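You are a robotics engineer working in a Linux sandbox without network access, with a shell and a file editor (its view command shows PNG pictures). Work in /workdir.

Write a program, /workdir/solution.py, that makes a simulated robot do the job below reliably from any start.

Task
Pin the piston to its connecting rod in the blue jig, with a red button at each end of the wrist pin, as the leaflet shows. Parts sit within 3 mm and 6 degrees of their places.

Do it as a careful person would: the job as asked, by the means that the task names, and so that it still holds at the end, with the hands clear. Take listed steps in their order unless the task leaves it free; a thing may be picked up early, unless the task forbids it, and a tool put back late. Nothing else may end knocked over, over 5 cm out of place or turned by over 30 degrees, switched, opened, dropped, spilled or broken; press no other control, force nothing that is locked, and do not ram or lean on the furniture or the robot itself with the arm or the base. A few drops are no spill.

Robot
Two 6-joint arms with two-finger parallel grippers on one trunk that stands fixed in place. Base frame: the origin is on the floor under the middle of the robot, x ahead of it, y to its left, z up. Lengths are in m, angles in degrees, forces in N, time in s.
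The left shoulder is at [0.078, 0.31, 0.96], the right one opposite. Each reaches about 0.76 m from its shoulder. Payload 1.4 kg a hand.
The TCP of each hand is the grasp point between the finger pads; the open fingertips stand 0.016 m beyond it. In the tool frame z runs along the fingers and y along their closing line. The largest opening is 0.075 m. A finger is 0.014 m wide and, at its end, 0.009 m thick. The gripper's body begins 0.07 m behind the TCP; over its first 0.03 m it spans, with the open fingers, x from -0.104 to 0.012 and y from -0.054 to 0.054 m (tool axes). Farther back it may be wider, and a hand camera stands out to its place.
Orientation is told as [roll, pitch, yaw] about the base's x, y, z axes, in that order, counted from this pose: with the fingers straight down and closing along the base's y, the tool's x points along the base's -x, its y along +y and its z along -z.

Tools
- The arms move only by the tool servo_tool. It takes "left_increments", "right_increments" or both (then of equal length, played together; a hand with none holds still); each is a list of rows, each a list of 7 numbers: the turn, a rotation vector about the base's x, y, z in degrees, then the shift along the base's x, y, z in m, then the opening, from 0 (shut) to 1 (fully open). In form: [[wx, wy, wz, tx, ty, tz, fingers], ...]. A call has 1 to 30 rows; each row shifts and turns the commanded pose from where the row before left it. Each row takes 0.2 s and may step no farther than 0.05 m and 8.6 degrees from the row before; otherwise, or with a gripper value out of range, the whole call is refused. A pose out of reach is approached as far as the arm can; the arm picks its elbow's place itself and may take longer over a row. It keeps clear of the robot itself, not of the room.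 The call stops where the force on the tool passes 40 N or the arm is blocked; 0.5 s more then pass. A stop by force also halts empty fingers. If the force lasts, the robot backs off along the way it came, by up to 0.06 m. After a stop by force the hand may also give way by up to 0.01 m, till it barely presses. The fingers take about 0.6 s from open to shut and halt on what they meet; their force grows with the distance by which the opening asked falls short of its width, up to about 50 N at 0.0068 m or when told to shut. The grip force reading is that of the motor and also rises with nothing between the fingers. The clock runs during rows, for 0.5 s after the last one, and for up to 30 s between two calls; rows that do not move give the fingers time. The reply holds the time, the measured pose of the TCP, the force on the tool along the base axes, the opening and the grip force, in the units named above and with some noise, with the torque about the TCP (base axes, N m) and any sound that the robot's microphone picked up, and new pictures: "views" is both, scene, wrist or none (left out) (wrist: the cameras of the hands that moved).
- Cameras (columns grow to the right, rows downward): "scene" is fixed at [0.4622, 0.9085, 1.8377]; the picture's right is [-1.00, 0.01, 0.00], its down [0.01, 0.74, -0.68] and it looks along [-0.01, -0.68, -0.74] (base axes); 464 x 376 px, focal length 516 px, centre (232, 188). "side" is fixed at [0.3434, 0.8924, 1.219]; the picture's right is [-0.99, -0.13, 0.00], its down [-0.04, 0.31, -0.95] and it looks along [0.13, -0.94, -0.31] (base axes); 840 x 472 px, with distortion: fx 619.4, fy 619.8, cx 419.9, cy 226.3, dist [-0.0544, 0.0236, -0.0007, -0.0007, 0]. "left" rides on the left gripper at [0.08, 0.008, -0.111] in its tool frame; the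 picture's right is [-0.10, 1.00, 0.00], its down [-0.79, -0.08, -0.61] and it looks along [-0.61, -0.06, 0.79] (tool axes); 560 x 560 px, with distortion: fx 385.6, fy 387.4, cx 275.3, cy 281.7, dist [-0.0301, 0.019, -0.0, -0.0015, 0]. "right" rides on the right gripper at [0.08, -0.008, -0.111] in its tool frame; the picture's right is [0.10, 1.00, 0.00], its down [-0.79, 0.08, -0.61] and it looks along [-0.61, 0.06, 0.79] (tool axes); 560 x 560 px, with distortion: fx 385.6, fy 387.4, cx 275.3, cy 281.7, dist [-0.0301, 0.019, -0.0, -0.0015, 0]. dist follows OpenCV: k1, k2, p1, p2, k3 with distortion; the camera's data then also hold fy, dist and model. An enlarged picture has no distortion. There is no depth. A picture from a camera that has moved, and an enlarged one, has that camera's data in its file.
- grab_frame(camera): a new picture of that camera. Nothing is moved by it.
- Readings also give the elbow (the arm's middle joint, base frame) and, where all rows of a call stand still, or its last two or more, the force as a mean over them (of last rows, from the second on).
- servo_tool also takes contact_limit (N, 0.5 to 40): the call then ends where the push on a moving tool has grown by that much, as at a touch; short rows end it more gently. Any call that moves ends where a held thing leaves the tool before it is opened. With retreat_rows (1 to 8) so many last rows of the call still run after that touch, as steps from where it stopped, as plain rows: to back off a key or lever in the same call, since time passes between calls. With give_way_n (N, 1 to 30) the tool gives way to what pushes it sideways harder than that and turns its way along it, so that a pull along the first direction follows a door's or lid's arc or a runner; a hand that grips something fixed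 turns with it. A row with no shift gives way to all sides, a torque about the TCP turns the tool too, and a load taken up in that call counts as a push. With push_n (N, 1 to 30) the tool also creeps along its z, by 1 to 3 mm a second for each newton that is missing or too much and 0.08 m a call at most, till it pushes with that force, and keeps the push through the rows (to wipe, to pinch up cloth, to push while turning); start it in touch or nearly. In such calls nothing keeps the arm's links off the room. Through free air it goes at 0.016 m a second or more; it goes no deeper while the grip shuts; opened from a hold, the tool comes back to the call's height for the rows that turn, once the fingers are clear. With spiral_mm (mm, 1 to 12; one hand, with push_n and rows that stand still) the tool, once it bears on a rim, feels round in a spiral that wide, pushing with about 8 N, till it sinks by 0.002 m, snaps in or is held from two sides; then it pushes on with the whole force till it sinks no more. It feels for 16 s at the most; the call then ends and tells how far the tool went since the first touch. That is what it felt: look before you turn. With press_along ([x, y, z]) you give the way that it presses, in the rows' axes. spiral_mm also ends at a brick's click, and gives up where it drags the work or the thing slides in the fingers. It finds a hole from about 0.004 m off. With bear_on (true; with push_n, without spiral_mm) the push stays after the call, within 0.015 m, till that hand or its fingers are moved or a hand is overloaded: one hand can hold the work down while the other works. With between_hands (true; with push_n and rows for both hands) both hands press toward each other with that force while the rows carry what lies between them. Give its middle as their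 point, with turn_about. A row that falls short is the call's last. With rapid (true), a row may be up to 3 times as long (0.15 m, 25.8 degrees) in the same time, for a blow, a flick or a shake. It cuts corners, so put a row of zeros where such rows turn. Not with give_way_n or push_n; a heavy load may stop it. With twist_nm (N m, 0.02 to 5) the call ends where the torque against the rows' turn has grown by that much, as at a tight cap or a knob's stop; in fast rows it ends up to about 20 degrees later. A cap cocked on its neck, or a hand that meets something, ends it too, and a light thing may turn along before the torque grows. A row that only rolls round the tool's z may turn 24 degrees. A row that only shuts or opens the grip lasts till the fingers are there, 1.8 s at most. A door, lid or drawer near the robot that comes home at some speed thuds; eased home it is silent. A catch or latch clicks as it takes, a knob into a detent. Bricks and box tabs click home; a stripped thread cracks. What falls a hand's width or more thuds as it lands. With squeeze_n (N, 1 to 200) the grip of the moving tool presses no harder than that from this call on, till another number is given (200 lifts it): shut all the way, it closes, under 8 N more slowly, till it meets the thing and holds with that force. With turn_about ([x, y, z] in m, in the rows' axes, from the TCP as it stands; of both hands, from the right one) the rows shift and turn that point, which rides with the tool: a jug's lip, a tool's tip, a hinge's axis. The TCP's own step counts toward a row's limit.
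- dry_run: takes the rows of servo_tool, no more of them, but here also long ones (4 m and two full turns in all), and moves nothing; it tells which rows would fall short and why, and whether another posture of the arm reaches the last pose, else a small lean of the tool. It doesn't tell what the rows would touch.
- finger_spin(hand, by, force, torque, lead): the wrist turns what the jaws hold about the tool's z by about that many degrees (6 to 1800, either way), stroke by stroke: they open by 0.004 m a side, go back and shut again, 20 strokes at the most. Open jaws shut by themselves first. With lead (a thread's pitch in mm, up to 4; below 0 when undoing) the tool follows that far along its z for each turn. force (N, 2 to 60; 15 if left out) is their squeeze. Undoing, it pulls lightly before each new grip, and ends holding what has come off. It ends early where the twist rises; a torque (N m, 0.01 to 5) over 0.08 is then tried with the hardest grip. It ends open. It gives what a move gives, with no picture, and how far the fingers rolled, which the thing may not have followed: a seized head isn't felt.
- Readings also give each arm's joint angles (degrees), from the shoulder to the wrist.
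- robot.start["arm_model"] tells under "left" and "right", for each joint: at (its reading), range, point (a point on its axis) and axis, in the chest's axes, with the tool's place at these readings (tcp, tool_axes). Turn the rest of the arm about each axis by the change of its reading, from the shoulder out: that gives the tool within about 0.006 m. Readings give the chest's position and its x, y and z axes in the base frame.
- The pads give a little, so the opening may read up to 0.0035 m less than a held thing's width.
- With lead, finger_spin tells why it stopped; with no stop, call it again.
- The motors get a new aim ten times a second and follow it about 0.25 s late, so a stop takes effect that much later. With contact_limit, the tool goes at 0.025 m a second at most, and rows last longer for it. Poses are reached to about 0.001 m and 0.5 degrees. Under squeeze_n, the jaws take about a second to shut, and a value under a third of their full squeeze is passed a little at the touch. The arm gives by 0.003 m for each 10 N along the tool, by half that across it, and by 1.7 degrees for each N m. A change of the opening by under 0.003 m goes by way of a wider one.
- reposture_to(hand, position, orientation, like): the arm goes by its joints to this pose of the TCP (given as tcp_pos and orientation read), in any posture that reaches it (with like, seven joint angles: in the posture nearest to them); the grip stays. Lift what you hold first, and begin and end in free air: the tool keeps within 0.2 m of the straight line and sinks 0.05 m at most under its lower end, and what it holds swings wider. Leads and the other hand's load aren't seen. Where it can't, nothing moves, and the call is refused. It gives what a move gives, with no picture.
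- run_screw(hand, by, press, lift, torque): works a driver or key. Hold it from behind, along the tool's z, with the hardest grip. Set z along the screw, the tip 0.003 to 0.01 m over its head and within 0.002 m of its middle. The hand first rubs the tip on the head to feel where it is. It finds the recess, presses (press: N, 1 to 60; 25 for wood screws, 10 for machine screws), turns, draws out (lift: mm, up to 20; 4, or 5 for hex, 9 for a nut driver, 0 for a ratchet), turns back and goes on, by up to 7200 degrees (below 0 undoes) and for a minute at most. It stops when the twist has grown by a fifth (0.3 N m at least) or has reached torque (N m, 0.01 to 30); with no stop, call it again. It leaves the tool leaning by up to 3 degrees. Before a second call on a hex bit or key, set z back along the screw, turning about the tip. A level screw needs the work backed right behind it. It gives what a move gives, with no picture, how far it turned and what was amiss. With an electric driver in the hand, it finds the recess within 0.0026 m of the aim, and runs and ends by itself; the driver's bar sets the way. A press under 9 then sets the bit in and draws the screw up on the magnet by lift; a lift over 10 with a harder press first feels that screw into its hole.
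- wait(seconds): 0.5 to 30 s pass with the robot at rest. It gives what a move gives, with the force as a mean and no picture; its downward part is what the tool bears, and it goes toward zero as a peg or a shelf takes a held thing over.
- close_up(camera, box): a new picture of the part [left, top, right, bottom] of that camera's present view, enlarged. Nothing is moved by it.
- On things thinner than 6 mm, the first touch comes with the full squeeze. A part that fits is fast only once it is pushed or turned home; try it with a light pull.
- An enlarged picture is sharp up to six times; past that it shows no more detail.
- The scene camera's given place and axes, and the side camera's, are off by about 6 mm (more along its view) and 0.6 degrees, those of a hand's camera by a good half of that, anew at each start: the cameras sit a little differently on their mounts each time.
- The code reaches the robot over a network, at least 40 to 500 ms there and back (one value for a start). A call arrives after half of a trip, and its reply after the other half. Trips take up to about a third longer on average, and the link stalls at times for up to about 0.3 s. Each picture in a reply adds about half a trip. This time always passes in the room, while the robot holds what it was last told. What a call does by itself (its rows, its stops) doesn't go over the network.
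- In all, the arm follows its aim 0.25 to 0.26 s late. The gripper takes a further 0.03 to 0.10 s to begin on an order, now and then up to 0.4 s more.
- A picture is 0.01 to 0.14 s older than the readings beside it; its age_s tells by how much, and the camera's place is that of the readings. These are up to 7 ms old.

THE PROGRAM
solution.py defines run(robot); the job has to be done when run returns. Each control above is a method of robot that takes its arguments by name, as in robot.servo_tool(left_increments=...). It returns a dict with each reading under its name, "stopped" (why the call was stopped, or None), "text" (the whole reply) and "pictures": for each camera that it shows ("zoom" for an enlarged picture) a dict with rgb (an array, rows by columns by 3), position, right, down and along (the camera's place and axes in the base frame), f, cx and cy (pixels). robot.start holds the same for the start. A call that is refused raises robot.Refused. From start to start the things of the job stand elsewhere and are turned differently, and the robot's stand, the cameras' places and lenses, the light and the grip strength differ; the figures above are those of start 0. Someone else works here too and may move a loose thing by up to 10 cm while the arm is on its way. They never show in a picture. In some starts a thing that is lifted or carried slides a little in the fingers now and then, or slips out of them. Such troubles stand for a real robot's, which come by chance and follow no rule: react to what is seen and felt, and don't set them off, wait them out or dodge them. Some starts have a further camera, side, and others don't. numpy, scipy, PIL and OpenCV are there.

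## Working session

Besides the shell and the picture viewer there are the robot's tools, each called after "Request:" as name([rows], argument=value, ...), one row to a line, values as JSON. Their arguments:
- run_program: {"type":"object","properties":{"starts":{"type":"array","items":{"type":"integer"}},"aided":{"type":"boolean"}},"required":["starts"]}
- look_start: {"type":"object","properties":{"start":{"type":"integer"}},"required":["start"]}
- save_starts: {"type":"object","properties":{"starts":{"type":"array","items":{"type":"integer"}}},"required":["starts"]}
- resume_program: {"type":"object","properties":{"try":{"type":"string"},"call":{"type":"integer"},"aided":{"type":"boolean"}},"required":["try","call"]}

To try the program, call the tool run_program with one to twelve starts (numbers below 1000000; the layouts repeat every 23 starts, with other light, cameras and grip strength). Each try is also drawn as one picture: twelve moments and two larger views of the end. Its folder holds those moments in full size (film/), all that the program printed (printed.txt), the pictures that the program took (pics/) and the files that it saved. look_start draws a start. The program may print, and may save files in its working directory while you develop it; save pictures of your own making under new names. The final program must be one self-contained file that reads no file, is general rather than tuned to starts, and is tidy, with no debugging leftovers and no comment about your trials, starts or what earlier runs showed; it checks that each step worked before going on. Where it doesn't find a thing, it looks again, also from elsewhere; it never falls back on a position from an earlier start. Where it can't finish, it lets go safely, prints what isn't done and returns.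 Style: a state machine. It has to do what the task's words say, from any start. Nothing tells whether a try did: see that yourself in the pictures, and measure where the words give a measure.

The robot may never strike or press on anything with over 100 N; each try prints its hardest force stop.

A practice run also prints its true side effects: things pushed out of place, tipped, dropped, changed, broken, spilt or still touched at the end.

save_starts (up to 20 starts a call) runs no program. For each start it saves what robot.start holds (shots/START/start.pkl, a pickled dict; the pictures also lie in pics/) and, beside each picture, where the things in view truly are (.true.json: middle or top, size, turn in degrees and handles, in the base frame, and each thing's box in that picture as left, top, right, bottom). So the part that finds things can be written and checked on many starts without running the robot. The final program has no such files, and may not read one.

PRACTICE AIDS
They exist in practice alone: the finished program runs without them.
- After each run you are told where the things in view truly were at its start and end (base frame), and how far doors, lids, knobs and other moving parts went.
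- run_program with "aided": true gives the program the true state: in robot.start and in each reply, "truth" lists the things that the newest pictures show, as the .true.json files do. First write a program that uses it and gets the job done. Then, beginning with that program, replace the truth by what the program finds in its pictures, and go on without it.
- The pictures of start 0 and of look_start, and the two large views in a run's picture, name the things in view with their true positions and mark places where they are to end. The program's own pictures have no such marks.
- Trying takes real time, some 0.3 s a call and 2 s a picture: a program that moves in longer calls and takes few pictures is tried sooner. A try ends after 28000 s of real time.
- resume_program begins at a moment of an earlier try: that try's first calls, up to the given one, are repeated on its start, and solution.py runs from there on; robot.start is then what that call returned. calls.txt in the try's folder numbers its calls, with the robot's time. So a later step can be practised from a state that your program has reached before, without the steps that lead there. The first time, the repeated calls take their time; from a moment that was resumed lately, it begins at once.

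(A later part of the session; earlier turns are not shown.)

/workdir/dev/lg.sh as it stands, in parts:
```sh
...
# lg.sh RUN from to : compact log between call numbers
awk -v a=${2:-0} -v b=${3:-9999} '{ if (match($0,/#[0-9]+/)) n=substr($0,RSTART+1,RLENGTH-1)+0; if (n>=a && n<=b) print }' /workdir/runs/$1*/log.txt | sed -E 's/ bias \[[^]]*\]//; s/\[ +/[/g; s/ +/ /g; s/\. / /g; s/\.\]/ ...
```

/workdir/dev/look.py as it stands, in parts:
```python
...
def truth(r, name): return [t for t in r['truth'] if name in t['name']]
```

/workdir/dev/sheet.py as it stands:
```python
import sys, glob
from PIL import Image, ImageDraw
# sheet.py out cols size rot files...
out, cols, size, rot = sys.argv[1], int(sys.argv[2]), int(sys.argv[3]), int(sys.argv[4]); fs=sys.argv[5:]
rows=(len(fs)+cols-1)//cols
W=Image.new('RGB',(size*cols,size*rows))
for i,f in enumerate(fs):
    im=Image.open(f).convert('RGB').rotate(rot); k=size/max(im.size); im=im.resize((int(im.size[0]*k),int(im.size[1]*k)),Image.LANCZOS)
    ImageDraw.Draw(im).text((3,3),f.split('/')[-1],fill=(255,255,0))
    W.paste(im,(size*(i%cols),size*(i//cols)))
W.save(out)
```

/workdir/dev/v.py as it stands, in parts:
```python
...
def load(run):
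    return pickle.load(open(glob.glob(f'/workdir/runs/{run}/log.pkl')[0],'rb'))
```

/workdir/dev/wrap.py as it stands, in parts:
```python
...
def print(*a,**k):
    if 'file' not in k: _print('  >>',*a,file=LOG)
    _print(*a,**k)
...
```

Request:
run_program(starts=[162,164,168,169,171,172,173,174,175,176,179,180], aided=true)

```text
start 162: the program ran to its end; ended at 1164 s after 372 calls; force stops 0; side effects: none; picture: runs/037_start162/film.png
truly, at the start (base frame, m): red pin button middle [0.62, 0.226, 0.739], turned 15.0 degrees; forged piston middle [0.447, 0.343, 0.78], turned 126.0 degrees; bushed connecting rod middle [0.545, -0.243, 0.742], turned 139.0 degrees; steel wrist pin middle [0.517, 0.075, 0.761], turned 77.0 degrees; red pin button middle [0.419, 0.005, 0.739], turned 176.0 degrees; scrap tray middle [0.475, 0.48, 0.744], turned -90.0 degrees
truly, at the end (base frame, m): red pin button middle [0.614, 0.125, 0.835], turned -4.0 degrees; forged piston middle [0.614, 0.134, 0.795], turned -90.0 degrees; bushed connecting rod middle [0.614, 0.043, 0.794], turned -90.0 degrees; steel wrist pin middle [0.614, 0.125, 0.795], turned 112.0 degrees; red pin button middle [0.614, 0.125, 0.754], turned 180.0 degrees; scrap tray middle [0.475, 0.48, 0.744], turned -90.0 degrees
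The piston is pinned to its rod, with a button at each end.

start 164: the program ran to its end; ended at 1304 s after 426 calls; force stops 0; side effects: none; picture: runs/037_start164/film.png
truly, at the start (base frame, m): red pin button middle [0.331, 0.162, 0.739], turned 8.0 degrees; forged piston middle [0.58, 0.239, 0.781], turned 114.0 degrees; bushed connecting rod middle [0.368, -0.158, 0.742], turned -80.0 degrees; steel wrist pin middle [0.472, 0.071, 0.761], turned -62.0 degrees; red pin button middle [0.337, -0.001, 0.739], turned -111.0 degrees; scrap tray middle [0.425, 0.43, 0.744], turned -90.0 degrees; rusty gear middle [0.575, 0.47, 0.764], turned -90.0 degrees; gear carton middle [0.575, 0.47, 0.74], turned -90.0 degrees; black cover nut middle [0.507, 0.577, 0.827], turned -90.0 degrees; black cover nut middle [0.542, 0.577, 0.827], turned -90.0 degrees
truly, at the end (base frame, m): red pin button middle [0.331, 0.162, 0.739], turned 8.0 degrees; forged piston middle [0.564, 0.084, 0.795], turned -90.0 degrees; bushed connecting rod middle [0.564, -0.009, 0.794], turned -90.0 degrees; steel wrist pin middle [0.472, 0.071, 0.761], turned -62.0 degrees; red pin button middle [0.564, 0.075, 0.754], turned -135.0 degrees; piston leaflet middle [0.813, -0.042, 0.863], turned -90.0 degrees; scrap tray middle [0.425, 0.43, 0.744], turned -90.0 degrees; rusty gear middle [0.575, 0.47, 0.764], turned -90.0 degrees; gear carton middle [0.575, 0.47, 0.74], turned -90.0 degrees; black cover nut middle [0.507, 0.577, 0.827], turned -90.0 degrees; black cover nut middle [0.542, 0.577, 0.827], turned -90.0 degrees
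Setback: the button has moved.
Setback: the rod does not sit right.
Setback: the rod does not sit right.
Setback: the rod does not sit right.
Setback: the rod does not sit right.
Setback: the rod does not sit right.
Setback: the rod does not sit right.

start 168: the program ran to its end; ended at 1434 s after 419 calls; force stops 0; side effects: new piston is still touched; picture: runs/037_start168/film.png
truly, at the start (base frame, m): red pin button middle [0.461, 0.208, 0.741], turned -95.0 degrees; forged piston middle [0.518, 0.348, 0.78], turned -2.0 degrees; bushed connecting rod middle [0.369, -0.091, 0.742], turned -16.0 degrees; steel wrist pin middle [0.331, 0.1, 0.761], turned -19.0 degrees; red pin button middle [0.464, 0.044, 0.739], turned -80.0 degrees; scrap tray middle [0.425, 0.53, 0.744], turned -90.0 degrees
truly, at the end (base frame, m): red pin button middle [0.564, 0.174, 0.835], turned 165.0 degrees; forged piston middle [0.564, 0.183, 0.795], turned -90.0 degrees; bushed connecting rod middle [0.564, 0.092, 0.794], turned -90.0 degrees; steel wrist pin middle [0.564, 0.174, 0.795], turned 58.0 degrees; red pin button middle [0.565, 0.175, 0.754], turned -109.0 degrees; piston leaflet middle [0.777, 0.019, 0.863], turned -105.0 degrees; scrap tray middle [0.425, 0.53, 0.744], turned -90.0 degrees
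Setback: the button is not where it was expected.
Setback: the button does not sit right.
Setback: the fingers missed the button.
Setback: the fingers missed the button.
Setback: the fingers missed the button.
Setback: the fingers missed the button.
Setback: the fingers missed the button.

start 169: the program ran to its end; ended at 2750 s after 744 calls; force stops 0; side effects: none; picture: runs/037_start169/film.png
truly, at the start (base frame, m): red pin button middle [0.48, 0.199, 0.739], turned 44.0 degrees; forged piston middle [0.347, 0.348, 0.781], turned 36.0 degrees; bushed connecting rod middle [0.358, -0.119, 0.742], turned -154.0 degrees; steel wrist pin middle [0.421, 0.088, 0.761], turned -10.0 degrees; red pin button middle [0.399, 0.002, 0.742], turned 65.0 degrees; scrap tray middle [0.376, 0.451, 0.744], turned -94.0 degrees; rusty gear middle [0.525, 0.47, 0.764], turned -90.0 degrees; gear carton middle [0.525, 0.47, 0.74], turned -90.0 degrees; piston leaflet middle [0.72, 0.087, 0.863], turned -78.0 degrees
truly, at the end (base frame, m): red pin button middle [0.514, 0.075, 0.754], turned 5.0 degrees; forged piston middle [0.514, 0.084, 0.795], turned -90.0 degrees; bushed connecting rod middle [0.514, -0.007, 0.794], turned -90.0 degrees; steel wrist pin middle [0.514, 0.075, 0.795], turned 14.0 degrees; red pin button middle [0.514, 0.075, 0.835], turned 2.0 degrees; scrap tray middle [0.376, 0.451, 0.744], turned -94.0 degrees; rusty gear middle [0.525, 0.47, 0.764], turned -90.0 degrees; gear carton middle [0.525, 0.47, 0.74], turned -90.0 degrees; blue gear housing middle [0.475, 0.621, 0.792], turned -90.0 degrees
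Setback: the piston has moved.
Setback: the piston did not find its way in.
Setback: the piston is stuck.
Setback: the piston did not find its way in.
Setback: the piston is stuck.
The piston is pinned to its rod, with a button at each end.

start 171: the program ran to its end; ended at 1058 s after 335 calls; force stops 0; side effects: none; picture: runs/037_start171/film.png
truly, at the start (base frame, m): red pin button middle [0.317, 0.068, 0.739], turned 22.0 degrees; forged piston middle [0.379, 0.307, 0.759], turned 53.0 degrees; bushed connecting rod middle [0.479, -0.334, 0.742], turned -128.0 degrees; steel wrist pin middle [0.32, -0.094, 0.761], turned -40.0 degrees; red pin button middle [0.366, -0.125, 0.739], turned -169.0 degrees; scrap tray middle [0.44, 0.434, 0.744], turned -102.0 degrees
truly, at the end (base frame, m): red pin button middle [0.564, 0.024, 0.835], turned 45.0 degrees; forged piston middle [0.564, 0.033, 0.795], turned -90.0 degrees; bushed connecting rod middle [0.564, -0.058, 0.794], turned -90.0 degrees; steel wrist pin middle [0.564, 0.024, 0.795], turned 73.0 degrees; red pin button middle [0.565, 0.024, 0.754], turned -135.0 degrees; scrap tray middle [0.44, 0.434, 0.744], turned -102.0 degrees; black cover nut middle [0.507, 0.527, 0.827], turned -90.0 degrees; black cover nut middle [0.542, 0.527, 0.827], turned -90.0 degrees; gold pump cover middle [0.525, 0.57, 0.814], turned -90.0 degrees; rusty gear middle [0.575, 0.42, 0.764], turned -90.0 degrees; blue gear housing middle [0.525, 0.57, 0.792], turned -90.0 degrees; gear carton middle [0.575, 0.42, 0.74], turned -90.0 degrees; black cover nut middle [0.525, 0.616, 0.827], turned -90.0 degrees
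Setback: the button has moved.
The piston is pinned to its rod, with a button at each end.

start 172: the program ran to its end; ended at 1050 s after 320 calls; force stops 0; side effects: none; picture: runs/037_start172/film.png
truly, at the start (base frame, m): red pin button middle [0.325, 0.107, 0.739], turned -152.0 degrees; forged piston middle [0.309, 0.369, 0.781], turned 38.0 degrees; bushed connecting rod middle [0.303, -0.223, 0.742], turned 82.0 degrees; steel wrist pin middle [0.273, 0.071, 0.761], turned 78.0 degrees; red pin button middle [0.395, -0.109, 0.739], turned 170.0 degrees; scrap tray middle [0.377, 0.438, 0.744], turned -92.0 degrees; rusty gear middle [0.525, 0.47, 0.764], turned -90.0 degrees; gear carton middle [0.525, 0.47, 0.74], turned -90.0 degrees
truly, at the end (base frame, m): red pin button middle [0.515, 0.075, 0.754], turned -158.0 degrees; forged piston middle [0.515, 0.083, 0.795], turned -90.0 degrees; bushed connecting rod middle [0.515, -0.007, 0.794], turned -90.0 degrees; steel wrist pin middle [0.514, 0.075, 0.795], turned -178.0 degrees; red pin button middle [0.515, 0.075, 0.835], turned -122.0 degrees; scrap tray middle [0.377, 0.438, 0.744], turned -92.0 degrees; black cover nut middle [0.457, 0.577, 0.827], turned -90.0 degrees; black cover nut middle [0.492, 0.577, 0.827], turned -90.0 degrees; rusty gear middle [0.525, 0.47, 0.764], turned -90.0 degrees; gear carton middle [0.525, 0.47, 0.74], turned -90.0 degrees; gold pump cover middle [0.475, 0.621, 0.814], turned -90.0 degrees; blue gear housing middle [0.475, 0.621, 0.792], turned -90.0 degrees
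The piston is pinned to its rod, with a button at each end.

start 173: the program ran to its end; ended at 1070 s after 309 calls; force stops 0; side effects: none; picture: runs/037_start173/film.png
truly, at the start (base frame, m): red pin button middle [0.362, 0.197, 0.739], turned -117.0 degrees; forged piston middle [0.586, 0.22, 0.781], turned 82.0 degrees; bushed connecting rod middle [0.369, -0.124, 0.742], turned -24.0 degrees; steel wrist pin middle [0.359, 0.039, 0.761], turned -90.0 degrees; red pin button middle [0.448, -0.004, 0.739], turned 125.0 degrees; scrap tray middle [0.425, 0.48, 0.744], turned -90.0 degrees; rusty gear middle [0.575, 0.52, 0.764], turned -90.0 degrees
truly, at the end (base frame, m): red pin button middle [0.565, 0.125, 0.754], turned -12.0 degrees; forged piston middle [0.565, 0.134, 0.795], turned -90.0 degrees; bushed connecting rod middle [0.564, 0.043, 0.794], turned -90.0 degrees; steel wrist pin middle [0.565, 0.126, 0.795], turned 20.0 degrees; red pin button middle [0.565, 0.126, 0.835], turned -166.0 degrees; scrap tray middle [0.425, 0.48, 0.744], turned -90.0 degrees; black cover nut middle [0.507, 0.627, 0.827], turned -90.0 degrees
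The piston is pinned to its rod, with a button at each end.

start 174: the program ran to its end; ended at 1213 s after 351 calls; force stops 0; side effects: none; picture: runs/037_start174/film.png
truly, at the start (base frame, m): red pin button middle [0.291, 0.034, 0.739], turned -58.0 degrees; forged piston middle [0.485, 0.189, 0.759], turned 174.0 degrees; bushed connecting rod middle [0.439, -0.256, 0.742], turned 135.0 degrees; steel wrist pin middle [0.436, 0.004, 0.761], turned -46.0 degrees; red pin button middle [0.435, -0.082, 0.739], turned 154.0 degrees; scrap tray middle [0.375, 0.38, 0.744], turned -90.0 degrees; rusty gear middle [0.525, 0.42, 0.764], turned -90.0 degrees
truly, at the end (base frame, m): red pin button middle [0.514, 0.025, 0.754], turned 22.0 degrees; forged piston middle [0.514, 0.034, 0.795], turned -90.0 degrees; bushed connecting rod middle [0.514, -0.057, 0.794], turned -90.0 degrees; steel wrist pin middle [0.514, 0.025, 0.795], turned -135.0 degrees; red pin button middle [0.513, 0.025, 0.835], turned 81.0 degrees; scrap tray middle [0.375, 0.38, 0.744], turned -90.0 degrees; rusty gear middle [0.525, 0.42, 0.764], turned -90.0 degrees; gear carton middle [0.525, 0.42, 0.74], turned -90.0 degrees
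Setback: the rod is not where it was expected.
The piston is pinned to its rod, with a button at each end.

start 175: the program ran to its end; ended at 901 s after 287 calls; force stops 0; side effects: none; picture: runs/037_start175/film.png
truly, at the start (base frame, m): red pin button middle [0.362, 0.159, 0.739], turned 82.0 degrees; forged piston middle [0.441, 0.351, 0.78], turned -41.0 degrees; bushed connecting rod middle [0.492, -0.105, 0.742], turned -79.0 degrees; steel wrist pin middle [0.38, 0.073, 0.761], turned -164.0 degrees; red pin button middle [0.464, 0.085, 0.747], turned 100.0 degrees; scrap tray middle [0.475, 0.48, 0.744], turned -90.0 degrees
truly, at the end (base frame, m): red pin button middle [0.614, 0.125, 0.835], turned 8.0 degrees; forged piston middle [0.614, 0.133, 0.795], turned -90.0 degrees; bushed connecting rod middle [0.614, 0.043, 0.794], turned -90.0 degrees; steel wrist pin middle [0.614, 0.125, 0.795], turned -82.0 degrees; red pin button middle [0.614, 0.125, 0.754], turned -158.0 degrees; scrap tray middle [0.475, 0.48, 0.744], turned -90.0 degrees
The piston is pinned to its rod, with a button at each end.

start 176: the program ran to its end; ended at 1329 s after 378 calls; force stops 0; side effects: none; picture: runs/037_start176/film.png
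truly, at the start (base frame, m): red pin button middle [0.351, 0.094, 0.739], turned -11.0 degrees; forged piston middle [0.414, 0.244, 0.78], turned 141.0 degrees; bushed connecting rod middle [0.381, -0.205, 0.742], turned -136.0 degrees; steel wrist pin middle [0.334, 0.038, 0.761], turned 32.0 degrees; red pin button middle [0.457, -0.062, 0.739], turned -163.0 degrees; scrap tray middle [0.425, 0.38, 0.744], turned -90.0 degrees
truly, at the end (base frame, m): red pin button middle [0.564, 0.025, 0.835], turned 44.0 degrees; forged piston middle [0.564, 0.034, 0.795], turned -90.0 degrees; bushed connecting rod middle [0.564, -0.057, 0.794], turned -90.0 degrees; steel wrist pin middle [0.564, 0.025, 0.795], turned 129.0 degrees; red pin button middle [0.564, 0.025, 0.754], turned 135.0 degrees; scrap tray middle [0.416, 0.408, 0.744], turned -82.0 degrees; black cover nut middle [0.507, 0.527, 0.827], turned -90.0 degrees; black cover nut middle [0.542, 0.527, 0.827], turned -90.0 degrees; gold pump cover middle [0.525, 0.57, 0.814], turned -90.0 degrees; rusty gear middle [0.575, 0.42, 0.764], turned -90.0 degrees; blue gear housing middle [0.525, 0.57, 0.792], turned -90.0 degrees; gear carton middle [0.575, 0.42, 0.74], turned -90.0 degrees; black cover nut middle [0.525, 0.616, 0.827], turned -90.0 degrees
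Setback: the left arm was stopped: stopped in row 23 (left hand): the held thing left the tool; the commanded pose is now the measured one.
The piston is pinned to its rod, with a button at each end.

start 179: the program ran to its end; ended at 958 s after 321 calls; force stops 0; side effects: none; picture: runs/037_start179/film.png
truly, at the start (base frame, m): red pin button middle [0.34, 0.17, 0.739], turned -168.0 degrees; forged piston middle [0.442, 0.219, 0.79], turned -130.0 degrees; bushed connecting rod middle [0.41, -0.077, 0.742], turned -154.0 degrees; steel wrist pin middle [0.32, 0.114, 0.761], turned -27.0 degrees; red pin button middle [0.42, 0.084, 0.747], turned 91.0 degrees; scrap tray middle [0.425, 0.48, 0.744], turned -90.0 degrees
truly, at the end (base frame, m): red pin button middle [0.565, 0.125, 0.835], turned -85.0 degrees; forged piston middle [0.565, 0.134, 0.795], turned -90.0 degrees; bushed connecting rod middle [0.565, 0.044, 0.794], turned -91.0 degrees; steel wrist pin middle [0.565, 0.126, 0.795], turned 66.0 degrees; red pin button middle [0.565, 0.125, 0.754], turned 148.0 degrees; scrap tray middle [0.425, 0.48, 0.744], turned -90.0 degrees; black cover nut middle [0.507, 0.627, 0.827], turned -90.0 degrees
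The piston is pinned to its rod, with a button at each end.

start 180: the program ran to its end; ended at 971 s after 306 calls; force stops 0; side effects: none; picture: runs/037_start180/film.png
truly, at the start (base frame, m): red pin button middle [0.302, -0.028, 0.739], turned -106.0 degrees; forged piston middle [0.379, 0.22, 0.759], turned -143.0 degrees; bushed connecting rod middle [0.394, -0.337, 0.742], turned 0.0 degrees; steel wrist pin middle [0.439, 0.028, 0.761], turned -97.0 degrees; red pin button middle [0.383, -0.155, 0.739], turned -80.0 degrees; scrap tray middle [0.375, 0.331, 0.744], turned -90.0 degrees
truly, at the end (base frame, m): red pin button middle [0.515, -0.026, 0.754], turned 90.0 degrees; forged piston middle [0.514, -0.017, 0.795], turned -90.0 degrees; bushed connecting rod middle [0.514, -0.109, 0.794], turned -90.0 degrees; steel wrist pin middle [0.514, -0.026, 0.795], turned -135.0 degrees; red pin button middle [0.514, -0.026, 0.835], turned 20.0 degrees; scrap tray middle [0.375, 0.331, 0.744], turned -90.0 degrees; black cover nut middle [0.457, 0.477, 0.827], turned -90.0 degrees; black cover nut middle [0.492, 0.477, 0.827], turned -90.0 degrees; gold pump cover middle [0.475, 0.52, 0.814], turned -90.0 degrees; blue gear housing middle [0.475, 0.52, 0.792], turned -90.0 degrees; rusty gear middle [0.525, 0.37, 0.764], turned -90.0 degrees; gear carton middle [0.525, 0.37, 0.74], turned -90.0 degrees
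The piston is pinned to its rod, with a button at each end.
```

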